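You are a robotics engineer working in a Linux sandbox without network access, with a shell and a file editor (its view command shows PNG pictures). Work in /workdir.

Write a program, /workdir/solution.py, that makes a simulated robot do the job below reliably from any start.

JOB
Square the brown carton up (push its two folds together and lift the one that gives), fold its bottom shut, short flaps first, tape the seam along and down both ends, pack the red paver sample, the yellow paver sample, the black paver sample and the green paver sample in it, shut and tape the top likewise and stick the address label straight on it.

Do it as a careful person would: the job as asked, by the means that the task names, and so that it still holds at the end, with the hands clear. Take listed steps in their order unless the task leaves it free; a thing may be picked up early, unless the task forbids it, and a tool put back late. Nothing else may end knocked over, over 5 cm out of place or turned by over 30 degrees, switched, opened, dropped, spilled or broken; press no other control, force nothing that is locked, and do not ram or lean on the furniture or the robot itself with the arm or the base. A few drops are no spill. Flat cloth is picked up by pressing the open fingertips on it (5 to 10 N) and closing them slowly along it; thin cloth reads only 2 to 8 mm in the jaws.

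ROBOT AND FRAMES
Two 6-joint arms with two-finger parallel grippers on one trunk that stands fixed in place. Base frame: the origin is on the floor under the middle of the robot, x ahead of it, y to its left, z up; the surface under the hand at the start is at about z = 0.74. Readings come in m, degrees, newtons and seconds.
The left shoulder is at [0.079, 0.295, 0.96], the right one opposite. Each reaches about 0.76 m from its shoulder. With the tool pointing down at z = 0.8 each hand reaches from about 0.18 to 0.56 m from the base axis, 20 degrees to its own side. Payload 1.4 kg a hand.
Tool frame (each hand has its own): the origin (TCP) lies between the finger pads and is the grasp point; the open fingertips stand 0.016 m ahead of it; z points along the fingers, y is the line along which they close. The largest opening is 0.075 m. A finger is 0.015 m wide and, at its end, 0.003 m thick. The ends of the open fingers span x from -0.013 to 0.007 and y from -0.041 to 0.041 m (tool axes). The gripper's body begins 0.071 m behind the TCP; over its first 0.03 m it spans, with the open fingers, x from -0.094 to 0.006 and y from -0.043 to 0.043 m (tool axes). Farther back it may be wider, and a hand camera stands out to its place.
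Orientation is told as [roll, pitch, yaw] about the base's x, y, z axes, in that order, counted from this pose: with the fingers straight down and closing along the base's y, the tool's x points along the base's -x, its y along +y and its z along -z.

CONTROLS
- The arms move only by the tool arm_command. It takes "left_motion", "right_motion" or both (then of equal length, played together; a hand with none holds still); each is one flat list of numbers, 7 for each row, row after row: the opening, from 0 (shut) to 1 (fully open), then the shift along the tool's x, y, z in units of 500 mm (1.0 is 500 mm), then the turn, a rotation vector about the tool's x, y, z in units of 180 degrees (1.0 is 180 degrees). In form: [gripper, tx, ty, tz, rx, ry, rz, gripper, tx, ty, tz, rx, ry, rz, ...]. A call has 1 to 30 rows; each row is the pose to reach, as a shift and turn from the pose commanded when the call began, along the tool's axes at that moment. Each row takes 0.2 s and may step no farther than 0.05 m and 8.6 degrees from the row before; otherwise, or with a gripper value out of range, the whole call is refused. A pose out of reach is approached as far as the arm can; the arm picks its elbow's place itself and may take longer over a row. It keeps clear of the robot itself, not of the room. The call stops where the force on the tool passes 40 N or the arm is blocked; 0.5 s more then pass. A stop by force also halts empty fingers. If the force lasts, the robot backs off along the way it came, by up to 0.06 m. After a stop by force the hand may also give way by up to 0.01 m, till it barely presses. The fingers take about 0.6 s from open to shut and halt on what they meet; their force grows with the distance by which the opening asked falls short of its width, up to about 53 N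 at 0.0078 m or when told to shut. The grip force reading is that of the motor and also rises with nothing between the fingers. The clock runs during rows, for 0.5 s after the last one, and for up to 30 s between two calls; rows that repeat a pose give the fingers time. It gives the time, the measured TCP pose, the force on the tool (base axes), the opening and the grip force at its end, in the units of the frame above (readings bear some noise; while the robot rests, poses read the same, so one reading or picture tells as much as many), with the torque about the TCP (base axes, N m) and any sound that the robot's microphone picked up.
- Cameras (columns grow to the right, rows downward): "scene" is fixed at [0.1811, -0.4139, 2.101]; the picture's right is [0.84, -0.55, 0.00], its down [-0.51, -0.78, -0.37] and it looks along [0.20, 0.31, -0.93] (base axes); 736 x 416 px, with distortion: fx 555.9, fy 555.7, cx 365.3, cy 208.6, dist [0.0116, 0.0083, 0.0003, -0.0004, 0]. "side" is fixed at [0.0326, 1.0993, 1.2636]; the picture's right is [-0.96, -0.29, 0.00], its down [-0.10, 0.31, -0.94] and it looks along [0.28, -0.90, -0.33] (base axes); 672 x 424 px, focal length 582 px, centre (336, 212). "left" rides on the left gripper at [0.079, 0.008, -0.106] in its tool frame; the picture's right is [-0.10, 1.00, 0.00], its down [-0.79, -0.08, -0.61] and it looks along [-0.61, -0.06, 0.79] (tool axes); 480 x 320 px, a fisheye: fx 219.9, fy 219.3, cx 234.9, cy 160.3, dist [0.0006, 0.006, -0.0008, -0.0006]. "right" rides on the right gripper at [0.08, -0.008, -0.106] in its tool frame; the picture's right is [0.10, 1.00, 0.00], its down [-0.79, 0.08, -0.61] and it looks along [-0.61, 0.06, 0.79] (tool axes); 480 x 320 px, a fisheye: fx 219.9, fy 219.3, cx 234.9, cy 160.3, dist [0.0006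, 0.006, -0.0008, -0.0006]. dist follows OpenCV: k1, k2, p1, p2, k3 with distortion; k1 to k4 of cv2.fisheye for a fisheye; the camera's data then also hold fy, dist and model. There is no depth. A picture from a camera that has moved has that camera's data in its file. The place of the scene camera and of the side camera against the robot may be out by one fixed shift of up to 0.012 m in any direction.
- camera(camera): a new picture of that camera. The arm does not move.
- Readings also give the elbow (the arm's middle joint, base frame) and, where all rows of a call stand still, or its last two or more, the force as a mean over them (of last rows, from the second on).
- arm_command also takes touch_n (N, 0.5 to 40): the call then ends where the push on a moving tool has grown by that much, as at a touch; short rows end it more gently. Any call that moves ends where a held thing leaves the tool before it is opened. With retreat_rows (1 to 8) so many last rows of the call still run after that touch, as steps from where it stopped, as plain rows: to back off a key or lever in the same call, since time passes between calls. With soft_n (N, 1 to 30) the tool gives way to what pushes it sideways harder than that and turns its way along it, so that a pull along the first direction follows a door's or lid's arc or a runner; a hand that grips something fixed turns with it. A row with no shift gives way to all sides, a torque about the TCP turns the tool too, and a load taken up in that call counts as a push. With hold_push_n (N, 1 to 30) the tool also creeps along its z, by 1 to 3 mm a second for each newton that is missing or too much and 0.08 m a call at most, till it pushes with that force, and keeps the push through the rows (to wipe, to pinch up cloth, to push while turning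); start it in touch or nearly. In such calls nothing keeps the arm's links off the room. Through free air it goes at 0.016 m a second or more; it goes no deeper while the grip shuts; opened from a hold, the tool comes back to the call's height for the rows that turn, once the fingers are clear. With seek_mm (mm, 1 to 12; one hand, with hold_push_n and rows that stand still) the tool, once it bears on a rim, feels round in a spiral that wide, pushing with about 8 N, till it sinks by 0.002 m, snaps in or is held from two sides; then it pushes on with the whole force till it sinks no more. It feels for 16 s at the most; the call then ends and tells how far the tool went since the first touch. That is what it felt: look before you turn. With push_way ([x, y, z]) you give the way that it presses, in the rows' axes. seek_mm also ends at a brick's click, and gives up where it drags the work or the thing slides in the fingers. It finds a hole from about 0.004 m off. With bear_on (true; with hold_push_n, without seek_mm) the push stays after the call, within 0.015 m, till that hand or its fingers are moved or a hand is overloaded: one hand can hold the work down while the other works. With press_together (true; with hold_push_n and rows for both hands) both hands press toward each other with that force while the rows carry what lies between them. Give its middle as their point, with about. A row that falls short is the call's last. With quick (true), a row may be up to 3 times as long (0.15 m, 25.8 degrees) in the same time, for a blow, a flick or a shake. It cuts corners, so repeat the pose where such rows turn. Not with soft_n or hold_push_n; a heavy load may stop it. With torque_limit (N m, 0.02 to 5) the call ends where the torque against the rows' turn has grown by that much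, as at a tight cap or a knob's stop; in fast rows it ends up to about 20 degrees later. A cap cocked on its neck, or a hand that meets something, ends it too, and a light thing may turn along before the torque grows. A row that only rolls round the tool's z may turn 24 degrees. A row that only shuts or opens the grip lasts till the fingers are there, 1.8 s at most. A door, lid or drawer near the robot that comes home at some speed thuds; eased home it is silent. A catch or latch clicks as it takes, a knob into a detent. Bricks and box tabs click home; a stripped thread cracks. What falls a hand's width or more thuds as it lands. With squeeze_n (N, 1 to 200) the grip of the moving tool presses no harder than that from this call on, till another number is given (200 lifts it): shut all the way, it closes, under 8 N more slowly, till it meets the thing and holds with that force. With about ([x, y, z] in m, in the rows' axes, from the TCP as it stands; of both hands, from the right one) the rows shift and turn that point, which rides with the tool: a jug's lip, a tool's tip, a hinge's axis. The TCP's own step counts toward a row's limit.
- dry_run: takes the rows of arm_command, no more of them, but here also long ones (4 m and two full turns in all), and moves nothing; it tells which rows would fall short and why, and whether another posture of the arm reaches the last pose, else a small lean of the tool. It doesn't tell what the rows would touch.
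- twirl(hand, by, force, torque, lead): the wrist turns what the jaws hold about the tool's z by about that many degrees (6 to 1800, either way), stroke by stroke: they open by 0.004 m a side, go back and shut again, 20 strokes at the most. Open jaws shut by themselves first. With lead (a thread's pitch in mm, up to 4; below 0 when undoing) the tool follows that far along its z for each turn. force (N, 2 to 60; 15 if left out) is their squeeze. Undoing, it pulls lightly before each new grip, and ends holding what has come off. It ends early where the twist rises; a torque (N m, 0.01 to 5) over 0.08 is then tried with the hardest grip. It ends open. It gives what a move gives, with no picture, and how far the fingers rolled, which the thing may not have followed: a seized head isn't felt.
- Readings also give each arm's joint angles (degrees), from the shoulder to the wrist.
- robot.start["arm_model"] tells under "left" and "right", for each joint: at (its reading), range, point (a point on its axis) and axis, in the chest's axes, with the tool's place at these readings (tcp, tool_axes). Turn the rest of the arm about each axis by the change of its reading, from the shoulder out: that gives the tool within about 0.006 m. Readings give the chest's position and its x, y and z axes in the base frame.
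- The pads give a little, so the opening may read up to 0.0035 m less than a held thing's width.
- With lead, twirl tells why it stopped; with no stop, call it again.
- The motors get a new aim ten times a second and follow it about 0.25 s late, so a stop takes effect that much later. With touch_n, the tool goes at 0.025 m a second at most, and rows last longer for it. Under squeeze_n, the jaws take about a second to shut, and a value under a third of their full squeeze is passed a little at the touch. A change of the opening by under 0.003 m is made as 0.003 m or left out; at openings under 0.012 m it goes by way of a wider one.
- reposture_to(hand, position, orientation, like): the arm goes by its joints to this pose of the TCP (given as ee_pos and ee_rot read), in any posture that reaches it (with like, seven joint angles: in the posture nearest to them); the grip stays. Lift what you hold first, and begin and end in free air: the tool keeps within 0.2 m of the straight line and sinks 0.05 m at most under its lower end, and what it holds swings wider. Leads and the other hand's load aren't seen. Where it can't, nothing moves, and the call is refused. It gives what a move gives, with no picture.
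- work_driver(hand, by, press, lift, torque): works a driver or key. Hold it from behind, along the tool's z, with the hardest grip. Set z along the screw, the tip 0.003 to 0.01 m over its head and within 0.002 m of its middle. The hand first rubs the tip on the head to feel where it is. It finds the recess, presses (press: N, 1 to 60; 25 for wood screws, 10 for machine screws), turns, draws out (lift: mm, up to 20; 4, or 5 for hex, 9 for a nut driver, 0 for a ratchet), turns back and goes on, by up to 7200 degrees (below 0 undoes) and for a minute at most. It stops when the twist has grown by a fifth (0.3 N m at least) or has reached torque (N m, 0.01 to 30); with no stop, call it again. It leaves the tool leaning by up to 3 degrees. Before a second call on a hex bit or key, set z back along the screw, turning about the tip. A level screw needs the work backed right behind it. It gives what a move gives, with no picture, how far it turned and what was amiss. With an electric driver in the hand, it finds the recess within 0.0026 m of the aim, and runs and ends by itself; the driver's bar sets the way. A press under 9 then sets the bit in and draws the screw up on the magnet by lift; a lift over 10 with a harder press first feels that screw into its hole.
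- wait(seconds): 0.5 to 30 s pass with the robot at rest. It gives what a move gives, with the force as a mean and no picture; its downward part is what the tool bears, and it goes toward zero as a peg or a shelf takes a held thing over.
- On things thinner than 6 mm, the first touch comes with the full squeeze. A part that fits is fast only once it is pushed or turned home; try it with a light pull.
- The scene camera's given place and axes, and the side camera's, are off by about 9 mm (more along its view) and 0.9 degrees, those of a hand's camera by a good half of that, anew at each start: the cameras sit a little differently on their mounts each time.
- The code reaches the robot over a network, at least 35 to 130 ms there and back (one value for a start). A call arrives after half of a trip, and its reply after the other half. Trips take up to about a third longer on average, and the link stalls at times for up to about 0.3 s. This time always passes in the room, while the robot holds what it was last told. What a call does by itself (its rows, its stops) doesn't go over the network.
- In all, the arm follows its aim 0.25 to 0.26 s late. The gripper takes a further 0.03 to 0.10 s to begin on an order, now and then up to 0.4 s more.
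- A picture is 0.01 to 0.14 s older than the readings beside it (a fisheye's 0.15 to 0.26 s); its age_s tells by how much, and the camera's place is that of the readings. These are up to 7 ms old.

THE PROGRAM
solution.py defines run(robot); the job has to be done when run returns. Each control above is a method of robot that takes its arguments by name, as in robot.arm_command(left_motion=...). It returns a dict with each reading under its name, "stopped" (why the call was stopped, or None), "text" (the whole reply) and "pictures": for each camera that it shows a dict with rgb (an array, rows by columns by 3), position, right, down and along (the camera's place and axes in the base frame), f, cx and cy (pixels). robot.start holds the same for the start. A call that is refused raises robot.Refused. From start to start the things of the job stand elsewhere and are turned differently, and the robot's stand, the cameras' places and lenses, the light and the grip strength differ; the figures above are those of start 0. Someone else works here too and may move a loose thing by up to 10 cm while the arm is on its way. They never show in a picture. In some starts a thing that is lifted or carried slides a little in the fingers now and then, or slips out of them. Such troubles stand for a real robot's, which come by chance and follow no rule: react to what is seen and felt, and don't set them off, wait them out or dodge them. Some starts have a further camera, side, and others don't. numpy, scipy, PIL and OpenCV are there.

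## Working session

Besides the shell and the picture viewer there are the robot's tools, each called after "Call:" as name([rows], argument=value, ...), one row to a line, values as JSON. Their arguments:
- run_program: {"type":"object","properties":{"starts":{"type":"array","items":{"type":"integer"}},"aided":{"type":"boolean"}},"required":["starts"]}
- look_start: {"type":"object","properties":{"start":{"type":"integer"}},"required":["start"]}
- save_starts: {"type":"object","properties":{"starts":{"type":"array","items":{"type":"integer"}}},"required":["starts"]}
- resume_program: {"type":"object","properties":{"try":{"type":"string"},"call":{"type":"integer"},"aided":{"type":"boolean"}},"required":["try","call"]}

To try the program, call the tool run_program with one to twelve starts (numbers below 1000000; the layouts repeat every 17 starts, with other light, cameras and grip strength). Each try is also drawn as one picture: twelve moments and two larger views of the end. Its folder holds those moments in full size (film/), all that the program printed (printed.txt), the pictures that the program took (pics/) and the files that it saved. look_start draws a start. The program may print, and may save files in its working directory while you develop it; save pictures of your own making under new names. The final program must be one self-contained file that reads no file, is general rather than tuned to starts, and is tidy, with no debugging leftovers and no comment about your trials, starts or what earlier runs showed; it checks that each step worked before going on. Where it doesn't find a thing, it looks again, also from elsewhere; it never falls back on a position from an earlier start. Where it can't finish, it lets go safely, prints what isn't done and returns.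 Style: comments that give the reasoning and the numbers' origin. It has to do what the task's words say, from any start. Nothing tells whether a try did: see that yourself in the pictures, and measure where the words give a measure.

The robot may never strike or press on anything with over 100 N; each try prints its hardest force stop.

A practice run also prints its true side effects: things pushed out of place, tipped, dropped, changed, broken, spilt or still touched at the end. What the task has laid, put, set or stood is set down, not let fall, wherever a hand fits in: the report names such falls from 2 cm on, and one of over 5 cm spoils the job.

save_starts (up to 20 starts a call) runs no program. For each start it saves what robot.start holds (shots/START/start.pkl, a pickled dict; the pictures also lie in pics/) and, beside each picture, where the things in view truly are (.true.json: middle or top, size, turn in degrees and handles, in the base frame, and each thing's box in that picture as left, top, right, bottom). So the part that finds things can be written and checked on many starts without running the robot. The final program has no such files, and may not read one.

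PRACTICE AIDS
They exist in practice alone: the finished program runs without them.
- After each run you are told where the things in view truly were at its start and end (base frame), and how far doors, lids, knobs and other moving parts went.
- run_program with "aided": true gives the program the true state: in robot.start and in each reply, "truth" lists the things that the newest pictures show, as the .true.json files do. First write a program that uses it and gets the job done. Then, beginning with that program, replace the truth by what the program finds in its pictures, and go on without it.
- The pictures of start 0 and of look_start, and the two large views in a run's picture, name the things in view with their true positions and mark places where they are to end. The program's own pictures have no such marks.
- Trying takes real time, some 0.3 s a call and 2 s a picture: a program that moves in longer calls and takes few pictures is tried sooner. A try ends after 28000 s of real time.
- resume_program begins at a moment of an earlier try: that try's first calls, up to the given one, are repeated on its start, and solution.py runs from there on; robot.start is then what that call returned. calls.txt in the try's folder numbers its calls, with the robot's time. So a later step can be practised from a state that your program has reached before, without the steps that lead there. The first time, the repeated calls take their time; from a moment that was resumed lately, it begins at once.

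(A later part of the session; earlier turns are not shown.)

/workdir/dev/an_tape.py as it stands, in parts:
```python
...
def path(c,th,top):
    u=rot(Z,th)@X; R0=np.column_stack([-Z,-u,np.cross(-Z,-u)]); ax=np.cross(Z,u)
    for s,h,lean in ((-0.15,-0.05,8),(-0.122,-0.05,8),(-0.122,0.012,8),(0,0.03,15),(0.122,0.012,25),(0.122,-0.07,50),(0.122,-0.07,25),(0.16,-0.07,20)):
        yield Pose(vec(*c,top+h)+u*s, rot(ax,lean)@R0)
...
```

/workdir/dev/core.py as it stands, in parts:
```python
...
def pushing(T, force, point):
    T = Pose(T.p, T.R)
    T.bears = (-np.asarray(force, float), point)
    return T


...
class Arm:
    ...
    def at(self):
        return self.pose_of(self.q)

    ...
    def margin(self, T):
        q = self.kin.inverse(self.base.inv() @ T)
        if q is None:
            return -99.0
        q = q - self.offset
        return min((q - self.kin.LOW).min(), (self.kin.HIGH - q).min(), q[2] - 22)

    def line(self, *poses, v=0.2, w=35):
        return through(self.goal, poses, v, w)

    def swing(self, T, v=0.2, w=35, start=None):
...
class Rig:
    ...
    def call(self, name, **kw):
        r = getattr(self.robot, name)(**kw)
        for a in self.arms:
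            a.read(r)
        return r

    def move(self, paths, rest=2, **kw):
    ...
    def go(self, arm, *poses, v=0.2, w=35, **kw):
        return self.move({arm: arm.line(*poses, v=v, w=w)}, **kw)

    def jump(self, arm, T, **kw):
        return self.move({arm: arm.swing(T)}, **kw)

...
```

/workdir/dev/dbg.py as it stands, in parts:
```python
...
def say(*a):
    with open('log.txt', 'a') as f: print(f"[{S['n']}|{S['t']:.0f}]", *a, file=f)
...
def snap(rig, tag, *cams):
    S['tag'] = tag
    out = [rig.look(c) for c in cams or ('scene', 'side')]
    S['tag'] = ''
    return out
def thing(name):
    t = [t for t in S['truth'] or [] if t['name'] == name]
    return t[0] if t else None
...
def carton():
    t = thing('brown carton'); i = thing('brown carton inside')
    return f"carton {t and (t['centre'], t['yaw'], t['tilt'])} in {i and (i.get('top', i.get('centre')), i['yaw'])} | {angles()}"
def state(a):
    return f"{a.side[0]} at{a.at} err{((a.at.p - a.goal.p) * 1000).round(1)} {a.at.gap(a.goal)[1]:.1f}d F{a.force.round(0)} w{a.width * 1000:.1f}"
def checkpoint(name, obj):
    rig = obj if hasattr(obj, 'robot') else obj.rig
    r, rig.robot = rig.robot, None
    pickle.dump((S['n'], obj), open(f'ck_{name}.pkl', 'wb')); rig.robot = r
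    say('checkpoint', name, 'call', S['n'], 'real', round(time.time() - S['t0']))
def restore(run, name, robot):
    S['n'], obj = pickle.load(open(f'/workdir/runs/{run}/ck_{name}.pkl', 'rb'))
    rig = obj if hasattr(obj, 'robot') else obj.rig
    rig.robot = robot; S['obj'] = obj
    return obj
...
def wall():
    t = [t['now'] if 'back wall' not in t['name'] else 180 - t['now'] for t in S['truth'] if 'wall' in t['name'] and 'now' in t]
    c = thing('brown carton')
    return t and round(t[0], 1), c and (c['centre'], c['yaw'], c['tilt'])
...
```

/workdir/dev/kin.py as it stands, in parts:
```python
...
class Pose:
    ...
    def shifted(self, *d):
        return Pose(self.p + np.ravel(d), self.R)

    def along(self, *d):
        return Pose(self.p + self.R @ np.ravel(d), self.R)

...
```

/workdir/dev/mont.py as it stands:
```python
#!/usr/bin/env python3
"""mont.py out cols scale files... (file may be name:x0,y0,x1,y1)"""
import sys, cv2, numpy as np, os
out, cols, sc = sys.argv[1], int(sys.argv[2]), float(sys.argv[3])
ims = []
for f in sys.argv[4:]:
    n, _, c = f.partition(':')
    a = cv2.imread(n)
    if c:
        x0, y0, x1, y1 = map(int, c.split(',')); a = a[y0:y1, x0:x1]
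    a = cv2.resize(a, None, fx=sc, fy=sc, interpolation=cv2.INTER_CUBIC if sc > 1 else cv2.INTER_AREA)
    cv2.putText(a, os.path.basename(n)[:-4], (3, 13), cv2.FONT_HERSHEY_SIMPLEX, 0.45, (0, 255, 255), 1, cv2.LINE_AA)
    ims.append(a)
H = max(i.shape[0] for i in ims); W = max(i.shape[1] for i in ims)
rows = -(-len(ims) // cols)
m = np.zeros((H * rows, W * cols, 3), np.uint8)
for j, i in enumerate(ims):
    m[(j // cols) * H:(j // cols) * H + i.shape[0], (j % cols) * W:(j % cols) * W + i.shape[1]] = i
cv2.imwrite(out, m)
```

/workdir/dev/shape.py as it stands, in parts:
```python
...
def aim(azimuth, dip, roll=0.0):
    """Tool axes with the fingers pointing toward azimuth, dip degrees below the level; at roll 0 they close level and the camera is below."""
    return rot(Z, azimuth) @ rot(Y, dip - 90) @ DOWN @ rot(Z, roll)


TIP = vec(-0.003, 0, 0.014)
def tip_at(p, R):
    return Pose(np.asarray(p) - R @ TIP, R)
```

View /workdir/v/a.png

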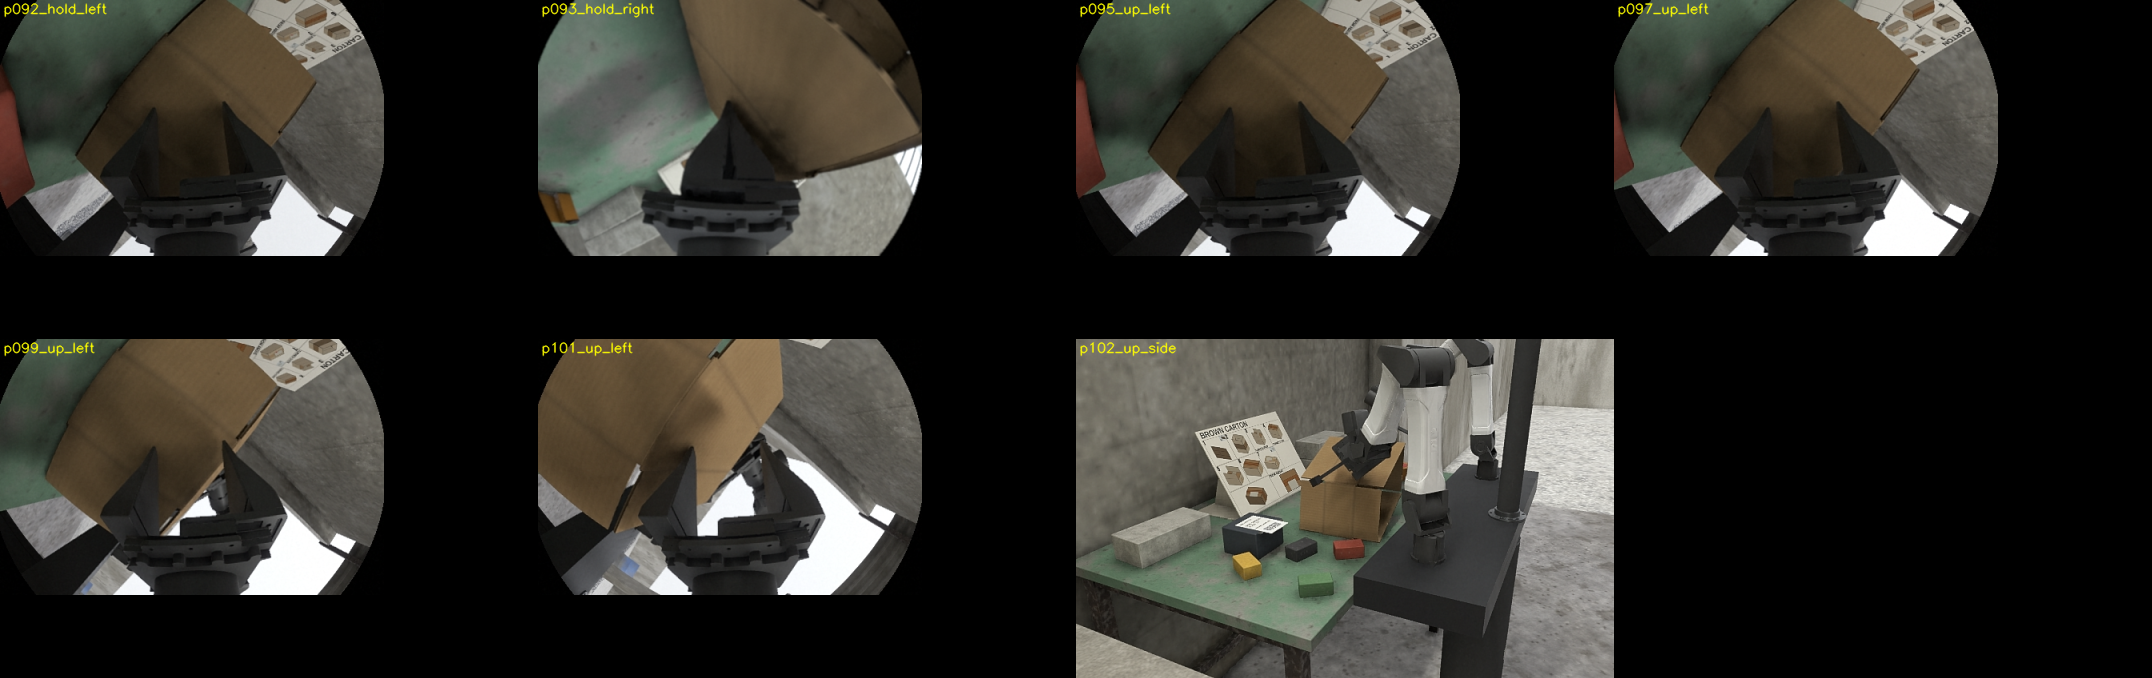

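```bash
cd /workdir; cat > solution.py <<'EOF'
import sys
sys.path.insert(0, '/workdir/dev')
from shape import *
from dbg import *
@guarded
def run(robot):
    rig = restore('016_start9', 'sq', robot); L, R = rig.arms
    B = Pose((0.413, -0.074, 0.742), rot(Z, -84)).along(0.008, 0, 0.074)
    tip = lambda a: (B.inv() @ (a.at @ TIP) * 1000).round(1)
    first = True
    for name, RL, oL, RR, oR in (('open0', aim(0, 33, 0), 0.8, aim(180, 33, 0), 0.8), ('shut', aim(0, 33, 0), 0, aim(180, 33, 0), 0), ('mirror', aim(45, 45, -60), 0, aim(135, 45, 60), 0), ('flat', aim(0, 15, 0), 0.8, aim(180, 15, 0), 0.8)):
        L.opening, R.opening = oL, oR
        def l(B, gap=0.0, f=0): return pushing(B @ tip_at(vec(-0.113 - gap, 0, 0), RL), B.R @ vec(f, 0, 0), TIP)
        def r(B, gap=0.0, f=0): return pushing(B @ tip_at(vec(0.113 + gap, 0, 0), RR), B.R @ vec(-f, 0, 0), TIP)
        say(name, L.margin(l(B, 0.02)), R.margin(r(B, 0.02)))
        if min(L.margin(l(B, 0.02)), R.margin(r(B, 0.02))) < 3: continue
        if first: rig.move({L: L.swing(l(B, 0.04).shifted(0, 0, 0.1)), R: R.swing(r(B, 0.04).shifted(0, 0, 0.1))})
        first = False
        rig.move({L: L.line(l(B, 0.04), l(B, 0.01), v=0.1), R: R.line(r(B, 0.04), r(B, 0.01), v=0.1)})
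        f = 8
        rig.move({L: L.line(l(B), l(B, 0, f), v=0.04), R: R.line(r(B), r(B, 0, f), v=0.04)}); say(tip(L), tip(R), L.force, R.force)
        B1 = B.shifted(0, 0, 0.02)
        rig.move({L: L.line(l(B1, 0, f), v=0.05), R: R.line(r(B1, 0, f), v=0.05)}); say(tip(L), tip(R), L.force, R.force)
        snap(rig, name, 'left'); say(wall())
        rig.call('wait', seconds=3); snap(rig, name, 'right'); say(wall())
        rig.move({L: L.line(l(B, 0, f), l(B), l(B, 0.04), v=0.05), R: R.line(r(B, 0, f), r(B), r(B, 0.04), v=0.05)})
EOF
```

```text
(no output)
```

Call:
resume_program(try="016_start9", call=88, aided=true)

```text
start 9: the program ran to its end; ended at 190 s after 23 calls; force stops 0; side effects: none; picture: runs/019_start9/film.png
truly, at the start (base frame, m): brown carton middle [0.41, -0.025, 0.742], turned -90.0 degrees; paver sample middle [0.312, 0.151, 0.757], turned -53.0 degrees; brown carton inside top [0.368, -0.025, 0.818], turned -90.0 degrees; paver sample middle [0.493, 0.338, 0.757], turned -121.0 degrees; paver sample middle [0.422, 0.204, 0.757], turned -15.0 degrees; paver sample middle [0.299, 0.344, 0.757], turned 126.0 degrees; address label middle [0.53, 0.22, 0.815], turned -90.0 degrees; brown carton left bottom flap middle [0.328, 0.01, 0.748], turned to 0.0 degrees (shut 90.0, open 0.0); brown carton front bottom flap middle [0.324, -0.025, 0.742], turned to 0.0 degrees (shut 90.0, open 0.0); brown carton back bottom flap middle [0.324, -0.175, 0.751], turned to 0.0 degrees (shut 90.0, open 0.0); brown carton left wall middle [0.41, 0.01, 0.748], turned to 2.0 degrees (shut 90.0, open 0.0); brown carton back wall middle [0.41, -0.175, 0.751], turned to 178.0 degrees (shut 90.0, open 0.0); brown carton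 left top flap middle [0.492, 0.01, 0.748], turned to 0.0 degrees (shut 90.0, open 0.0); brown carton front top flap middle [0.496, -0.025, 0.742], turned to 0.0 degrees (shut 90.0, open 0.0); label feeder middle [0.556, 0.22, 0.777], turned -90.0 degrees; brown carton back top flap middle [0.496, -0.175, 0.751], turned to 0.0 degrees (shut 90.0, open 0.0)
truly, at the end (base frame, m): brown carton middle [0.411, -0.065, 0.742], turned -85.0 degrees; paver sample middle [0.312, 0.151, 0.757], turned -53.0 degrees; paver sample middle [0.493, 0.338, 0.757], turned -121.0 degrees; paver sample middle [0.422, 0.204, 0.757], turned -15.0 degrees; paver sample middle [0.299, 0.344, 0.757], turned 126.0 degrees; address label middle [0.53, 0.22, 0.815], turned -90.0 degrees; brown carton right wall middle [0.422, -0.192, 0.817], turned to 77.6 degrees (shut 90.0, open 0.0); brown carton left wall middle [0.403, 0.03, 0.817], turned to 77.6 degrees (shut 90.0, open 0.0); brown carton left bottom flap middle [0.321, 0.024, 0.817], turned to 0.0 degrees (shut 90.0, open 0.0); brown carton right bottom flap middle [0.34, -0.199, 0.816], turned to -0.0 degrees (shut 90.0, open 0.0); brown carton right top flap middle [0.504, -0.185, 0.816], turned to -0.0 degrees (shut 90.0, open 0.0); brown carton left top flap middle [0.485, 0.037, 0.817], turned to 0.0 degrees (shut 90.0, open 0.0); brown carton back wall middle [0.414, -0.097, 0.892], turned to 102.4 degrees (shut 90.0, open 0.0); brown carton back bottom flap middle [0.328, -0.104, 0.892], turned to 0.0 degrees (shut 90.0, open 0.0); brown carton front bottom flap middle [0.325, -0.072, 0.742], turned to 0.1 degrees (shut 90.0, open 0.0); brown carton back top flap middle [0.5, -0.09, 0.892], turned to 0.0 degrees (shut 90.0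, open 0.0)
truly, parts that move: brown carton left bottom flap turns from 90 (shut) to 0 (open) degrees: 0 at the start, 0 to 0 on the way, 0 at the end; brown carton front bottom flap turns from 90 (shut) to 0 (open) degrees: 0 at the start, 0 to 0.1 on the way, 0.1 at the end; brown carton back bottom flap turns from 90 (shut) to 0 (open) degrees: 0 at the start, 0 to 0 on the way, 0 at the end; brown carton left wall turns from 90 (shut) to 0 (open) degrees: 2 at the start, 2 to 81.7 on the way, 77.6 at the end; brown carton back wall turns from 90 (shut) to 0 (open) degrees: 178 at the start, 98.3 to 178 on the way, 102.4 at the end; brown carton left top flap turns from 90 (shut) to 0 (open) degrees: 0 at the start, 0 to 0 on the way, 0 at the end; brown carton front top flap turns from 90 (shut) to 0 (open) degrees: 0 at the start, 0 to 0.3 on the way, 0.3 at the end; brown carton back top flap turns from 90 (shut) to 0 (open) degrees: 0 at the start, 0 to 0 on the way, 0 at the end
```

```bash
cd /workdir; d=$(ls -d runs/*|tail -1); cat $d/log.txt
```

```text
[88|0] open0 38.88059850605013 6.198911819776839
[92|154] [-112.     2.3    3.6] [114.9  -0.1  -6.4] [-2.4  8.3  1.5] [ 0.6 -8.4 -1.6]
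[93|155] [-107.2    3.    25.7] [113.1  -0.2  19.2] [ 0.8  6.8 -0.9] [ 3.  -8.2 -0.3]
[94|155] (70.1, ([0.412, -0.069, 0.758], -85.0, 9))
[96|159] (70.0, ([0.412, -0.069, 0.758], -85.0, 9))
[97|162] shut 38.88059850605013 6.198911819776839
[99|166] [-113.8    4.8    3.4] [113.9  -2.5  -5.5] [-3.   8.1  2.3] [-0.4 -7.  -2.5]
[100|168] [-108.3    6.3   26.8] [112.3  -6.   17.8] [0.8 6.  0.8] [ 2.3 -8.4 -0.8]
[101|168] (69.9, ([0.41, -0.064, 0.755], -85.0, 7))
[103|172] (69.9, ([0.41, -0.064, 0.755], -85.0, 7))
[104|175] mirror 38.937079013435664 44.53679744081833
[106|181] [-118.4    2.1    0.9] [114.1  -0.4  -2.3] [-3.7  8.7  2.4] [ 2.2 -7.9 -0.2]
[107|183] [-118.6    1.5   12.9] [113.7  -4.9  14.3] [-0.5  8.6 -2.1] [ 1.9 -8.  -2.5]
[108|183] (76.9, ([0.406, -0.065, 0.755], -86.0, 3))
[110|187] (76.9, ([0.406, -0.065, 0.755], -86.0, 3))
[111|190] flat 23.463787079958333 -22.240436112657136
[111|190] end real 121
```

```bash
cd /workdir; cat > solution.py <<'EOF'
import sys
sys.path.insert(0, '/workdir/dev')
from shape import *
from dbg import *
@guarded
def run(robot):
    rig = restore('015_start9', 'slid', robot); L, R = rig.arms
    top = 0.752
    L.opening = 0
    hold = lambda h, f=0: pushing(tip_at(vec(0.40, -0.02, top + h), aim(-40, 80, 0)), -f * Z, TIP)
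    rig.jump(L, hold(0.08)); rig.go(L, hold(0.0), hold(0, 20), v=0.1)
    for o, lx, ly in ((0, 0, 0), (0, 0, 15), (0, 0, 33), (0, 0, -15), (0, 0, -33), (0, 20, 0), (0, 35, 0), (0, 30, 25), (0, 30, -25), (0.8, 0, 0), (0.8, 0, 33), (0.8, 0, -33), (0.8, 33, 0)):
        R.opening = o
        RR = DOWN @ rot(Y, ly) @ rot(X, lx)
        c = np.array([(x, y, 0.016) for x in (-0.013, 0.007) for y in (-0.003 - o * 0.0375, 0.003 + o * 0.0375)]); low = c[(c @ RR.T)[:, 2].argmin()]
        r = lambda y, h, f=0: pushing(Pose(vec(0.40, -0.27 + y, top + h) - RR @ low, RR), -f * Z, low)
        if R.margin(r(0, 0.03)) < 3: say(o, lx, ly, 'unreachable'); continue
        rig.jump(R, r(0, 0.03)); rig.go(R, r(0, 0), r(0, 0, 8), v=0.1)
        lag = []
        for y in (0.05, -0.05):
            rig.go(R, r(y, 0, 8), v=0.08); lag.append((round((R.goal.p - R.at.p)[1] * 1000), R.force[1:].round(1)))
        say(o, lx, ly, low, lag, round((R.at @ low)[2] - top, 4))
        rig.go(R, r(-0.05, 0), r(-0.03, 0.03))
    snap(rig, 'end', 'side'); say(carton())
EOF
```

```text
(no output)
```

Call:
resume_program(try="015_start9", call=49, aided=true)

```text
start 9: the program ran to its end; ended at 191 s after 53 calls; force stops 0; side effects: sc gun on the floor; picture: runs/020_start9/film.png
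truly, at the start (base frame, m): brown carton middle [0.41, -0.025, 0.742], turned -90.0 degrees; paver sample middle [0.312, 0.151, 0.757], turned -53.0 degrees; brown carton inside top [0.368, -0.025, 0.818], turned -90.0 degrees; paver sample middle [0.493, 0.338, 0.757], turned -121.0 degrees; paver sample middle [0.422, 0.204, 0.757], turned -15.0 degrees; paver sample middle [0.299, 0.344, 0.757], turned 126.0 degrees; address label middle [0.53, 0.22, 0.815], turned -90.0 degrees; brown carton left bottom flap middle [0.328, 0.01, 0.748], turned to 0.0 degrees (shut 90.0, open 0.0); brown carton front bottom flap middle [0.324, -0.025, 0.742], turned to 0.0 degrees (shut 90.0, open 0.0); brown carton back bottom flap middle [0.324, -0.175, 0.751], turned to 0.0 degrees (shut 90.0, open 0.0); brown carton left wall middle [0.41, 0.01, 0.748], turned to 2.0 degrees (shut 90.0, open 0.0); brown carton back wall middle [0.41, -0.175, 0.751], turned to 178.0 degrees (shut 90.0, open 0.0); brown carton left top flap middle [0.492, 0.01, 0.748], turned to 0.0 degrees (shut 90.0, open 0.0); brown carton front top flap middle [0.496, -0.025, 0.742], turned to 0.0 degrees (shut 90.0, open 0.0); label feeder middle [0.556, 0.22, 0.777], turned -90.0 degrees; brown carton back top flap middle [0.496, -0.175, 0.751], turned to 0.0 degrees (shut 90.0, open 0.0)
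truly, at the end (base frame, m): brown carton middle [0.426, -0.458, 0.742], turned -61.0 degrees; paver sample middle [0.312, 0.151, 0.757], turned -53.0 degrees; brown carton inside top [0.389, -0.478, 0.818], turned -61.0 degrees; paver sample middle [0.493, 0.338, 0.757], turned -121.0 degrees; paver sample middle [0.422, 0.204, 0.757], turned -15.0 degrees; paver sample middle [0.299, 0.344, 0.757], turned 126.0 degrees; address label middle [0.53, 0.22, 0.815], turned -90.0 degrees; brown carton left wall middle [0.409, -0.427, 0.748], turned to 2.0 degrees (shut 90.0, open 0.0); brown carton left top flap middle [0.481, -0.387, 0.748], turned to 0.0 degrees (shut 90.0, open 0.0); brown carton left bottom flap middle [0.337, -0.467, 0.748], turned to 0.2 degrees (shut 90.0, open 0.0); brown carton front top flap middle [0.501, -0.415, 0.742], turned to 0.0 degrees (shut 90.0, open 0.0); brown carton front bottom flap middle [0.351, -0.5, 0.742], turned to 0.1 degrees (shut 90.0, open 0.0); brown carton back wall middle [0.5, -0.588, 0.751], turned to 178.0 degrees (shut 90.0, open 0.0); brown carton back top flap middle [0.575, -0.546, 0.751], turned to 0.0 degrees (shut 90.0, open 0.0); brown carton back bottom flap middle [0.424, -0.631, 0.751], turned to 0.3 degrees (shut 90.0, open 0.0); label feeder middle [0.556, 0.22, 0.777], turned -90.0 degrees
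truly, parts that move: brown carton left bottom flap turns from 90 (shut) to 0 (open) degrees: 0 at the start, 0 to 0.3 on the way, 0.2 at the end; brown carton front bottom flap turns from 90 (shut) to 0 (open) degrees: 0 at the start, 0 to 0.1 on the way, 0.1 at the end; brown carton back bottom flap turns from 90 (shut) to 0 (open) degrees: 0 at the start, 0 to 0.4 on the way, 0.3 at the end; brown carton left wall turns from 90 (shut) to 0 (open) degrees: 2 at the start, 2 to 2 on the way, 2 at the end; brown carton back wall turns from 90 (shut) to 0 (open) degrees: 178 at the start, 178 to 178 on the way, 178 at the end; brown carton left top flap turns from 90 (shut) to 0 (open) degrees: 0 at the start, 0 to 0 on the way, 0 at the end; brown carton front top flap turns from 90 (shut) to 0 (open) degrees: 0 at the start, 0 to 0 on the way, 0 at the end; brown carton back top flap turns from 90 (shut) to 0 (open) degrees: 0 at the start, 0 to 0 on the way, 0 at the end
```

```bash
cd /workdir; d=$(ls -d runs/*|tail -1); cat $d/log.txt
```

```text
[51|90] ODD arm_command ['left hand out of reach, approached as far as the arm can: row 5 (row 5: the arm would meet the other arm; short by 0.005 m and 0.0 degrees)']
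[55|98] 0 0 0 [-0.013 -0.003  0.016] [(10, array([-1.9,  5.5])), (-11, array([2.2, 5.1]))] -0.0044
[60|108] 0 0 15 [-0.013 -0.003  0.016] [(8, array([-2.1,  4.9])), (-16, array([3. , 5.4]))] -0.0048
[61|110] 0 0 33 unreachable
[65|118] 0 0 -15 [ 0.007 -0.003  0.016] [(19, array([-2.6,  7.1])), (-18, array([3.1, 5.6]))] -0.003
[70|128] 0 0 -33 [ 0.007 -0.003  0.016] [(22, array([-2.7, 13.6])), (-13, array([3. , 6.4]))] -0.003
[75|138] 0 20 0 [-0.013  0.003  0.016] [(8, array([-2.6,  5.8])), (-15, array([3.3, 8.1]))] -0.0029
[79|145] ODD arm_command ['right hand out of reach, approached as far as the arm can: row 1 (row 1: the arm would meet the other arm; short by 0.014 m and 1.0 degrees)']
[80|147] 0 35 0 [-0.013  0.003  0.016] [(47, array([-1.2,  6.3])), (35, array([5. , 7.8]))] -0.0042
[81|149] 0 30 25 unreachable
[85|157] 0 30 -25 [0.007 0.003 0.016] [(53, array([-2.7,  4.2])), (32, array([3.5, 8.3]))] -0.0055
[90|168] ODD arm_command ['heard: thud']
[90|168] 0.8 0 0 [-0.013 -0.033  0.016] [(52, array([-2.3,  2. ])), (34, array([2.4, 5.3]))] -0.006
[91|170] 0.8 0 33 unreachable
[95|178] 0.8 0 -33 [ 0.007 -0.033  0.016] [(63, array([-1.5,  5.1])), (40, array([2.6, 4.2]))] -0.0072
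[100|189] 0.8 33 0 [-0.013  0.033  0.016] [(41, array([-1.4,  0.8])), (36, array([1.4, 0.3]))] -0.0135
[102|191] carton ([0.426, -0.458, 0.742], -61.0, 0) in ([0.389, -0.478, 0.818], -61.0) | bw=178 lw=2 lbf=0 fbf=0 Kbf=0 ltf=0 ftf=0 Ktf=0
[102|191] end real 222
```

```bash
cd /workdir; cat > solution.py <<'EOF'
import sys
sys.path.insert(0, '/workdir/dev')
from shape import *
from dbg import *
@guarded
def run(robot):
    rig = restore('015_start9', 'slid', robot); L, R = rig.arms
    top = 0.752
    L.opening = 0
    hold = lambda h, f=0: pushing(tip_at(vec(0.37, -0.02, top + h), aim(-90, 60, 0)), -f * Z, TIP)
    rig.jump(L, hold(0.08)); rig.go(L, hold(0.0), hold(0, 25), v=0.1); say(state(L))
    for o, lx, ly, f in ((0, 0, 0, 0), (0, 0, 0, 10), (0, 0, 15, 10), (0, 0, 30, 10), (0, 0, -15, 10), (0, 0, -33, 10), (0, 20, 0, 10), (0, -35, 0, 10), (0.8, 0, 30, 10), (0.8, 0, -30, 10)):
        R.opening = o
        RR = DOWN @ rot(Y, ly) @ rot(X, lx)
        c = np.array([(x, y, 0.016) for x in (-0.013, 0.007) for y in (-0.003 - o * 0.0375, 0.003 + o * 0.0375)]); low = c[(c @ RR.T)[:, 2].argmin()] * [1, 0, 1]
        up = 0 if f else 0.02
        r = lambda y, h, f=0: pushing(Pose(vec(0.37, -0.26 + y, top + h + up) - RR @ low, RR), -f * Z, low)
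        if R.margin(r(0, 0.03)) < 3: say(o, lx, ly, 'unreachable'); continue
        rig.jump(R, r(0, 0.03)); rig.go(R, r(0, 0), r(0, 0, f), v=0.1)
        lag = []
        for y in (-0.04, 0.04):
            rig.go(R, r(y, 0, f), v=0.08); lag.append((round((R.goal.p - R.at.p)[1] * 1000), R.force[1:].round(1)))
        rig.go(R, r(0, 0, f), r(0, 0), r(0, 0.03))
        snap(rig, 'x', 'right'); t = thing('brown carton back wall')
        say(o, lx, ly, low, lag, t and t['centre'])
EOF
```

```text
(no output)
```

Call:
resume_program(try="015_start9", call=49, aided=true)

```text
start 9: the program ran to its end; ended at 197 s after 62 calls; force stops 0; side effects: sample carton left is still touched; picture: runs/021_start9/film.png
truly, at the start (base frame, m): brown carton middle [0.41, -0.025, 0.742], turned -90.0 degrees; paver sample middle [0.312, 0.151, 0.757], turned -53.0 degrees; brown carton inside top [0.368, -0.025, 0.818], turned -90.0 degrees; paver sample middle [0.493, 0.338, 0.757], turned -121.0 degrees; paver sample middle [0.422, 0.204, 0.757], turned -15.0 degrees; paver sample middle [0.299, 0.344, 0.757], turned 126.0 degrees; address label middle [0.53, 0.22, 0.815], turned -90.0 degrees; brown carton left bottom flap middle [0.328, 0.01, 0.748], turned to 0.0 degrees (shut 90.0, open 0.0); brown carton front bottom flap middle [0.324, -0.025, 0.742], turned to 0.0 degrees (shut 90.0, open 0.0); brown carton back bottom flap middle [0.324, -0.175, 0.751], turned to 0.0 degrees (shut 90.0, open 0.0); brown carton left wall middle [0.41, 0.01, 0.748], turned to 2.0 degrees (shut 90.0, open 0.0); brown carton back wall middle [0.41, -0.175, 0.751], turned to 178.0 degrees (shut 90.0, open 0.0); brown carton left top flap middle [0.492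, 0.01, 0.748], turned to 0.0 degrees (shut 90.0, open 0.0); brown carton front top flap middle [0.496, -0.025, 0.742], turned to 0.0 degrees (shut 90.0, open 0.0); label feeder middle [0.556, 0.22, 0.777], turned -90.0 degrees; brown carton back top flap middle [0.496, -0.175, 0.751], turned to 0.0 degrees (shut 90.0, open 0.0)
truly, at the end (base frame, m): paver sample middle [0.312, 0.151, 0.757], turned -53.0 degrees; brown carton inside top [0.374, -0.104, 0.818], turned -76.0 degrees; paver sample middle [0.493, 0.338, 0.757], turned -121.0 degrees; paver sample middle [0.422, 0.204, 0.757], turned -15.0 degrees; paver sample middle [0.299, 0.344, 0.757], turned 126.0 degrees; address label middle [0.53, 0.22, 0.815], turned -90.0 degrees; brown carton back bottom flap middle [0.367, -0.26, 0.751], turned to 0.4 degrees (shut 90.0, open 0.0); brown carton left wall middle [0.406, -0.059, 0.748], turned to 2.1 degrees (shut 90.0, open 0.0); brown carton right bottom flap middle [0.379, -0.293, 0.744], turned to -0.0 degrees (shut 90.0, open 0.0); brown carton left bottom flap middle [0.326, -0.079, 0.748], turned to -0.0 degrees (shut 90.0, open 0.0); brown carton back wall middle [0.45, -0.239, 0.751], turned to 178.0 degrees (shut 90.0, open 0.0); brown carton front bottom flap middle [0.331, -0.114, 0.742], turned to 0.2 degrees (shut 90.0, open 0.0); brown carton left top flap middle [0.486, -0.04, 0.748], turned to 0.0 degrees (shut 90.0, open 0.0); brown carton front top flap middle [0.498, -0.073, 0.742], turned to 0.0 degrees (shut 90.0, open 0.0); brown carton back top flap middle [0.534, -0.218, 0.751], turned to 0.0 degrees (shut 90.0, open 0.0); red tape gun middle [0.42, -0.569, 0.769], turned 50.0 degrees
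truly, parts that move: brown carton left bottom flap turns from 90 (shut) to 0 (open) degrees: 0 at the start, 0 to 0 on the way, -0 at the end; brown carton front bottom flap turns from 90 (shut) to 0 (open) degrees: 0 at the start, 0 to 0.2 on the way, 0.2 at the end; brown carton back bottom flap turns from 90 (shut) to 0 (open) degrees: 0 at the start, 0 to 0.6 on the way, 0.4 at the end; brown carton left wall turns from 90 (shut) to 0 (open) degrees: 2 at the start, 2 to 2.1 on the way, 2.1 at the end; brown carton back wall turns from 90 (shut) to 0 (open) degrees: 178 at the start, 178 to 178 on the way, 178 at the end; brown carton left top flap turns from 90 (shut) to 0 (open) degrees: 0 at the start, 0 to 0 on the way, 0 at the end; brown carton front top flap turns from 90 (shut) to 0 (open) degrees: 0 at the start, 0 to 0 on the way, 0 at the end; brown carton back top flap turns from 90 (shut) to 0 (open) degrees: 0 at the start, 0 to 0 on the way, 0 at the end
```

```bash
cd /workdir; d=$(ls -d runs/*|tail -1); cat $d/log.txt
```

```text
[51|93] l at(0.3618 -0.0066 0.7578 | -1.3 -28.6 -89.8) err[-8.2  3.8 -4.8] 1.9d F[-4.  0. 25.] w0.0
[57|102] 0 0 0 [-0.013 -0.     0.016] [(1, array([-0.1, -0.4])), (1, array([0. , 0.8]))] [0.45, -0.239, 0.751]
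[63|111] 0 0 0 [-0.013 -0.     0.016] [(-22, array([4. , 6.6])), (27, array([-6.4,  7.1]))] [0.45, -0.239, 0.751]
[69|121] 0 0 15 [-0.013 -0.     0.016] [(-27, array([6.3, 6.4])), (22, array([-4.6,  7.4]))] [0.45, -0.239, 0.751]
[75|131] 0 0 30 [-0.013 -0.     0.016] [(-26, array([5. , 7.4])), (24, array([-4.5,  6.7]))] [0.45, -0.239, 0.751]
[81|142] 0 0 -15 [ 0.007 -0.     0.016] [(-25, array([4.6, 6.5])), (29, array([-3.3,  8.5]))] [0.45, -0.239, 0.751]
[87|152] 0 0 -33 [ 0.007 -0.     0.016] [(-23, array([5.7, 8.1])), (39, array([-7.3,  9.4]))] [0.45, -0.239, 0.751]
[93|163] 0 20 0 [-0.013  0.     0.016] [(-34, array([ 7.2, 11.5])), (15, array([-3.6,  5.8]))] [0.45, -0.239, 0.751]
[99|174] 0 -35 0 [-0.013 -0.     0.016] [(-8, array([3.6, 6.5])), (35, array([-11.6,  15.7]))] [0.45, -0.239, 0.751]
[105|185] 0.8 0 30 [-0.013 -0.     0.016] [(-25, array([5.4, 8.1])), (19, array([-4.3,  8.3]))] [0.45, -0.239, 0.751]
[111|196] 0.8 0 -30 [ 0.007 -0.     0.016] [(-30, array([ 6.9, 13.9])), (37, array([-9.1, 16.2]))] [0.45, -0.239, 0.751]
[111|196] end real 256
```

```bash
cd /workdir; ls runs/018_start9/film runs/019_start9/film; python -c "
import cv2;print(cv2.imread('runs/019_start9/film/'+sorted(__import__('os').listdir('runs/019_start9/film'))[0]).shape)"; python dev/mont.py v/a.png 3 2.2 runs/017_start9/p092_hold_side.png:200,100,460,300 runs/018_start9/p102_up_side.png:200,100,460,300 runs/019_start9/p094*.png:100,0,360,200 runs/019_start9/p096*.png:100,0,360,200 runs/018_start9/p092*.png:120,60,380,260 runs/018_start9/p097*.png:120,60,380,260
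```

```text
runs/018_start9/film:
00_141s.png
01_141s.png
02_142s.png
03_142s.png
04_142s.png
05_150s.png
06_150s.png
07_160s.png
08_160s.png
09_160s.png
10_160s.png
11_160s.png

runs/019_start9/film:
00_141s.png
01_142s.png
02_142s.png
03_149s.png
04_159s.png
05_159s.png
06_168s.png
07_168s.png
08_179s.png
09_190s.png
10_190s.png
11_190s.png
(400, 640, 3)[ WARN:0@0.033] global loadsave.cpp:275 findDecoder imread_('runs/019_start9/p094*.png'): can't open/read file: check file path/integrity
Traceback (most recent call last):
  File "/workdir/dev/mont.py", line 10, in <module>
    x0, y0, x1, y1 = map(int, c.split(',')); a = a[y0:y1, x0:x1]
                                                 ~^^^^^^^^^^^^^^
TypeError: 'NoneType' object is not subscriptable
```

View /workdir/v/a.png

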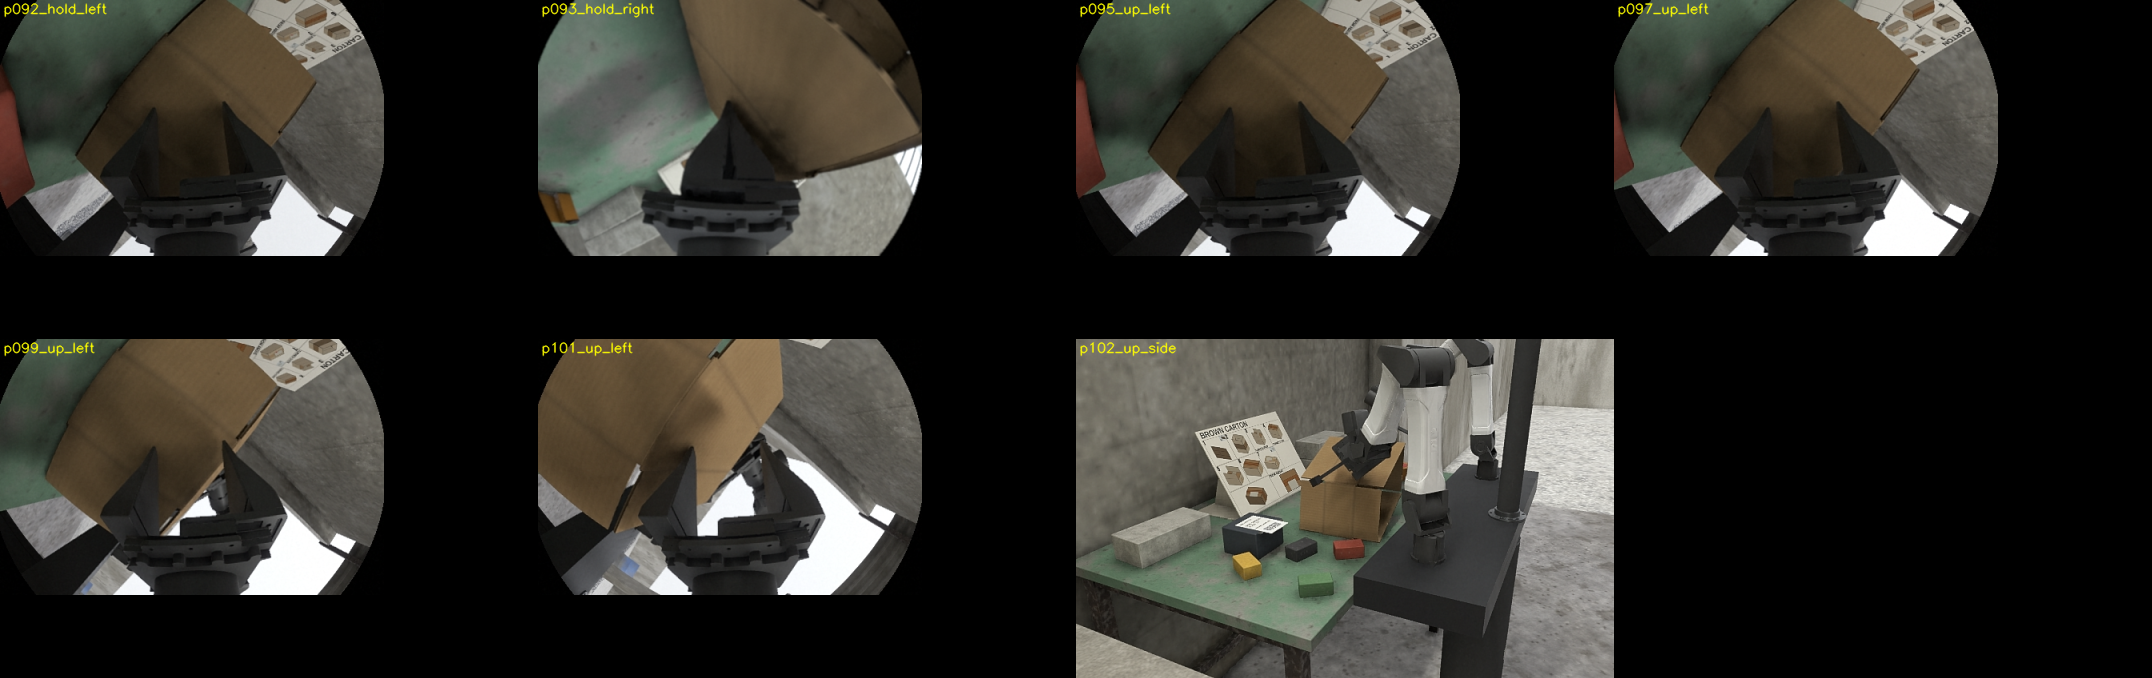

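```bash
cd /workdir; python dev/mont.py v/a.png 3 1 runs/019_start9/film/0[468]*.png runs/019_start9/p09[46]*.png runs/019_start9/p108*.png
```

```text
(no output)
```

View /workdir/v/a.png

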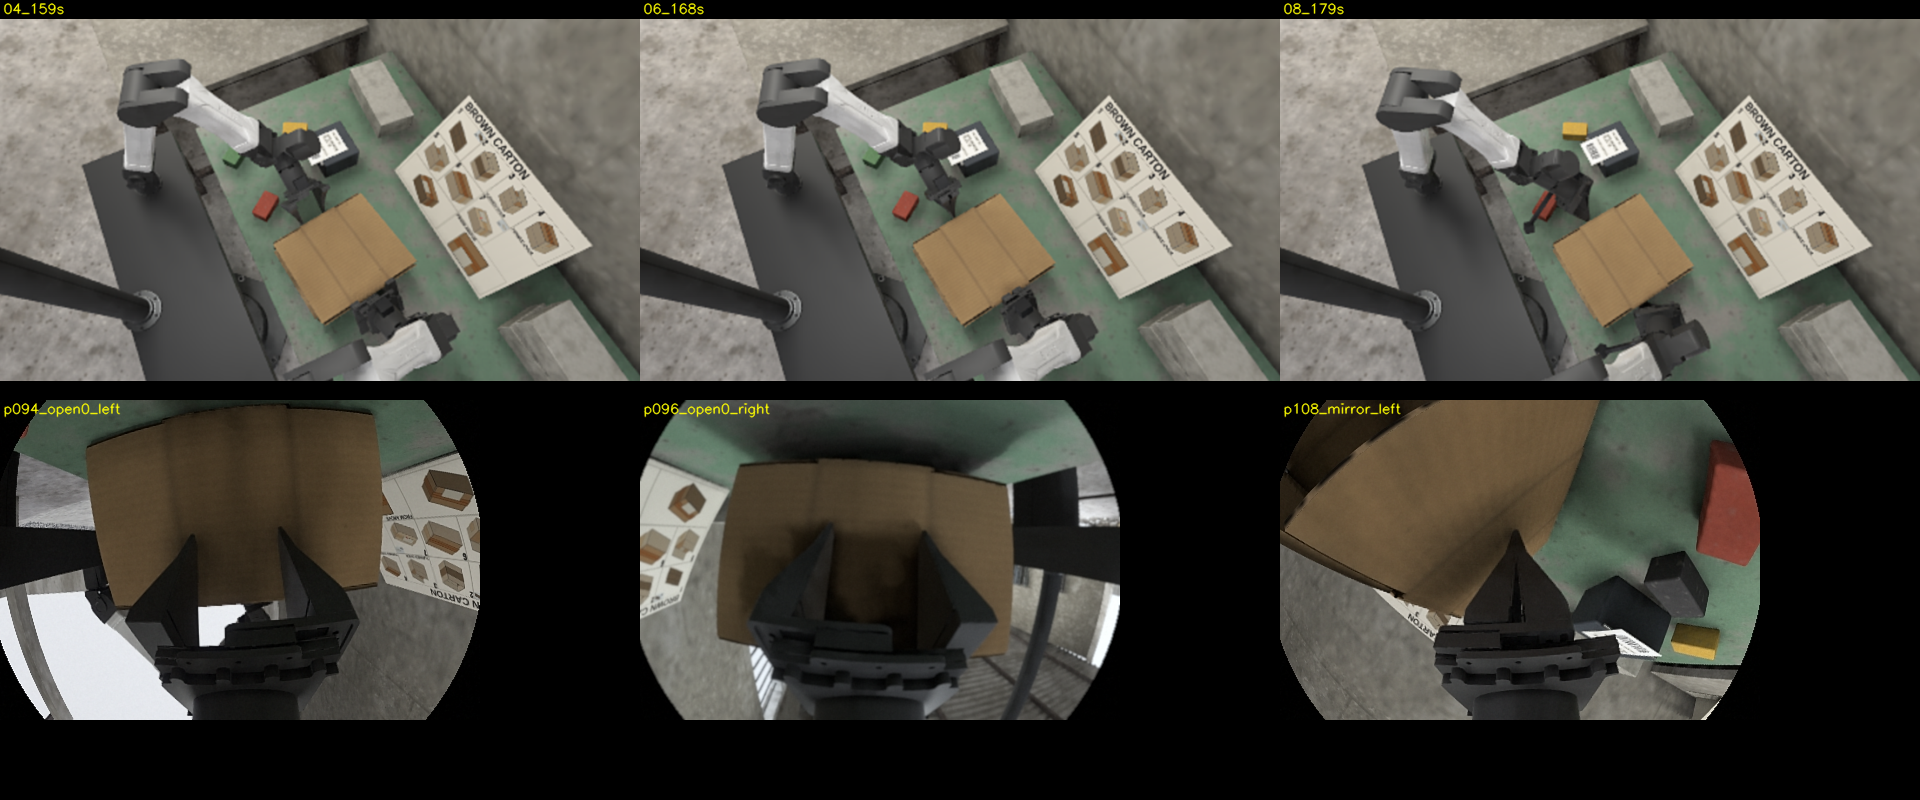

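```bash
cd /workdir; cat > solution.py <<'EOF'
import sys
sys.path.insert(0, '/workdir/dev')
from shape import *
from dbg import *
def pose():
    t = {k: thing('brown carton ' + k) for k in ('left wall', 'right wall', 'left top flap', 'left bottom flap', 'right top flap', 'right bottom flap')}
    return ' '.join(f"{''.join(w[0] for w in k.split())}{v['centre']}" for k, v in t.items() if v), wall()[0]
@guarded
def run(robot):
    rig = restore('016_start9', 'sq', robot); L, R = rig.arms
    B0 = B = Pose((0.413, -0.074, 0.742), rot(Z, -84)).along(0.008, -0.033, 0.074)
    tip = lambda a: (B0.inv() @ (a.at @ TIP) * 1000).round(1)
    RL, RR = aim(35, 40, -60), aim(145, 40, 60)
    L.opening = R.opening = 0
    def l(B, gap=0.0, f=0): return pushing(B @ tip_at(vec(-0.113 - gap, 0, -0.003), RL), B.R @ vec(f, 0, 0), TIP)
    def r(B, gap=0.0, f=0): return pushing(B @ tip_at(vec(0.113 + gap, 0, 0.003), RR), B.R @ vec(-f, 0, 0), TIP)
    rig.move({L: L.swing(l(B, 0.04).shifted(0, 0, 0.1)), R: R.swing(r(B, 0.04).shifted(0, 0, 0.1))})
    rig.move({L: L.line(l(B, 0.04), l(B, 0.01), v=0.1), R: R.line(r(B, 0.04), r(B, 0.01), v=0.1)})
    f = 8
    rig.move({L: L.line(l(B), l(B, 0, f), v=0.04), R: R.line(r(B), r(B, 0, f), v=0.04)}); say(tip(L), tip(R), L.force, R.force)
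    snap(rig, 'h', 'left'); say(pose())
    for h in (0.03, 0.06, 0.1):
        B1 = B.shifted(0, 0, h)
        rig.move({L: L.line(l(B1, 0, f), v=0.05), R: R.line(r(B1, 0, f), v=0.05)}); say(h, tip(L), tip(R), L.force, R.force)
        snap(rig, 'up', 'side', 'left'); say(pose())
    checkpoint('up', rig)
EOF
```

```text
(no output)
```

Call:
resume_program(try="016_start9", call=88, aided=true)

```text
start 9: the program ran to its end; ended at 158 s after 13 calls; force stops 0; side effects: sample carton right is still touched; sample carton back is still touched; picture: runs/022_start9/film.png
truly, at the start (base frame, m): brown carton middle [0.41, -0.025, 0.742], turned -90.0 degrees; paver sample middle [0.312, 0.151, 0.757], turned -53.0 degrees; brown carton inside top [0.368, -0.025, 0.818], turned -90.0 degrees; paver sample middle [0.493, 0.338, 0.757], turned -121.0 degrees; paver sample middle [0.422, 0.204, 0.757], turned -15.0 degrees; paver sample middle [0.299, 0.344, 0.757], turned 126.0 degrees; address label middle [0.53, 0.22, 0.815], turned -90.0 degrees; brown carton left bottom flap middle [0.328, 0.01, 0.748], turned to 0.0 degrees (shut 90.0, open 0.0); brown carton front bottom flap middle [0.324, -0.025, 0.742], turned to 0.0 degrees (shut 90.0, open 0.0); brown carton back bottom flap middle [0.324, -0.175, 0.751], turned to 0.0 degrees (shut 90.0, open 0.0); brown carton left wall middle [0.41, 0.01, 0.748], turned to 2.0 degrees (shut 90.0, open 0.0); brown carton back wall middle [0.41, -0.175, 0.751], turned to 178.0 degrees (shut 90.0, open 0.0); brown carton left top flap middle [0.492, 0.01, 0.748], turned to 0.0 degrees (shut 90.0, open 0.0); brown carton front top flap middle [0.496, -0.025, 0.742], turned to 0.0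 degrees (shut 90.0, open 0.0); label feeder middle [0.556, 0.22, 0.777], turned -90.0 degrees; brown carton back top flap middle [0.496, -0.175, 0.751], turned to 0.0 degrees (shut 90.0, open 0.0)
truly, at the end (base frame, m): brown carton middle [0.369, -0.042, 0.814], turned -81.0 degrees; paver sample middle [0.312, 0.151, 0.757], turned -53.0 degrees; brown carton inside top [0.352, -0.018, 0.896], turned -81.0 degrees; paver sample middle [0.493, 0.338, 0.757], turned -121.0 degrees; paver sample middle [0.422, 0.204, 0.757], turned -15.0 degrees; paver sample middle [0.299, 0.344, 0.757], turned 126.0 degrees; address label middle [0.53, 0.22, 0.815], turned -90.0 degrees; brown carton right bottom flap middle [0.331, -0.179, 0.94], turned to 0.7 degrees (shut 90.0, open 0.0); brown carton right wall middle [0.409, -0.176, 0.913], turned to 46.9 degrees (shut 90.0, open 0.0); brown carton left bottom flap middle [0.299, 0.031, 0.874], turned to 0.0 degrees (shut 90.0, open 0.0); brown carton left wall middle [0.377, 0.034, 0.847], turned to 46.9 degrees (shut 90.0, open 0.0); brown carton back bottom flap middle [0.336, -0.103, 0.975], turned to 0.0 degrees (shut 90.0, open 0.0); brown carton back wall middle [0.418, -0.1, 0.946], turned to 133.1 degrees (shut 90.0, open 0.0); brown carton front bottom flap middle [0.288, -0.045, 0.843], turned to 1.0 degrees (shut 90.0, open 0.0); brown carton right top flap middle [0.487, -0.172, 0.886], turned to -0.0 degrees (shut 90.0, open 0.0); brown carton left top flap middle [0.455, 0.038, 0.82], turned to 0.0 degrees (shut 90.0, open 0.0)
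truly, parts that move: brown carton left bottom flap turns from 90 (shut) to 0 (open) degrees: 0 at the start, 0 to 0 on the way, 0 at the end; brown carton front bottom flap turns from 90 (shut) to 0 (open) degrees: 0 at the start, 0 to 1 on the way, 1 at the end; brown carton back bottom flap turns from 90 (shut) to 0 (open) degrees: 0 at the start, 0 to 0 on the way, 0 at the end; brown carton left wall turns from 90 (shut) to 0 (open) degrees: 2 at the start, 2 to 81.7 on the way, 46.9 at the end; brown carton back wall turns from 90 (shut) to 0 (open) degrees: 178 at the start, 98.3 to 178 on the way, 133.1 at the end; brown carton left top flap turns from 90 (shut) to 0 (open) degrees: 0 at the start, 0 to 0 on the way, 0 at the end; brown carton front top flap turns from 90 (shut) to 0 (open) degrees: 0 at the start, 0 to 0 on the way, 0 at the end; brown carton back top flap turns from 90 (shut) to 0 (open) degrees: 0 at the start, 0 to 0 on the way, 0 at the end
```

```bash
cd /workdir; d=$(ls -d runs/*|tail -1); cat $d/log.txt; python dev/mont.py v/a.png 3 0.8 $d/p*side.png $d/p*up_left.png
```

```text
[91|151] [-114.8    1.5   -2.6] [116.5  -0.4  -0.8] [-2.8  7.9  1.4] [-0.8 -8.5 -1.6]
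[92|151] ('lw[0.403, 0.029, 0.818] rw[0.426, -0.194, 0.818] ltf[0.485, 0.037, 0.818] lbf[0.321, 0.02, 0.818] rtf[0.508, -0.186, 0.817] rbf[0.344, -0.202, 0.817]', 81.4)
[93|153] 0.03 [-93.4   4.5  51.5] [101.7 -11.2  32.7] [0.2 2.9 1.4] [ 1.6 -3.9 -1.1]
[95|153] ('lw[0.408, 0.034, 0.81] rw[0.414, -0.184, 0.853] ltf[0.491, 0.036, 0.81] lbf[0.326, 0.032, 0.81] rtf[0.497, -0.182, 0.853] rbf[0.332, -0.186, 0.853]', 49.4)
[96|155] 0.06 [-91.5  -0.5  77.1] [ 94.9 -14.   66. ] [ 1.   1.8 -1.8] [ 1.7 -2.8 -0.6]
[98|155] ('lw[0.4, 0.036, 0.819] rw[0.411, -0.177, 0.883] ltf[0.482, 0.039, 0.812] lbf[0.318, 0.034, 0.825] rtf[0.493, -0.174, 0.877] rbf[0.329, -0.179, 0.889]', 46.7)
[99|157] 0.1 [-92.6  -2.6 114.6] [ 94.2 -14.2 105.4] [-0.4  2.3 -2.8] [ 1.1 -3.3 -0.4]
[101|157] ('lw[0.377, 0.034, 0.847] rw[0.409, -0.176, 0.913] ltf[0.455, 0.038, 0.82] lbf[0.299, 0.031, 0.874] rtf[0.487, -0.172, 0.886] rbf[0.331, -0.179, 0.94]', 46.9)
[101|157] checkpoint up call 101 real 45
[101|157] end real 45
```

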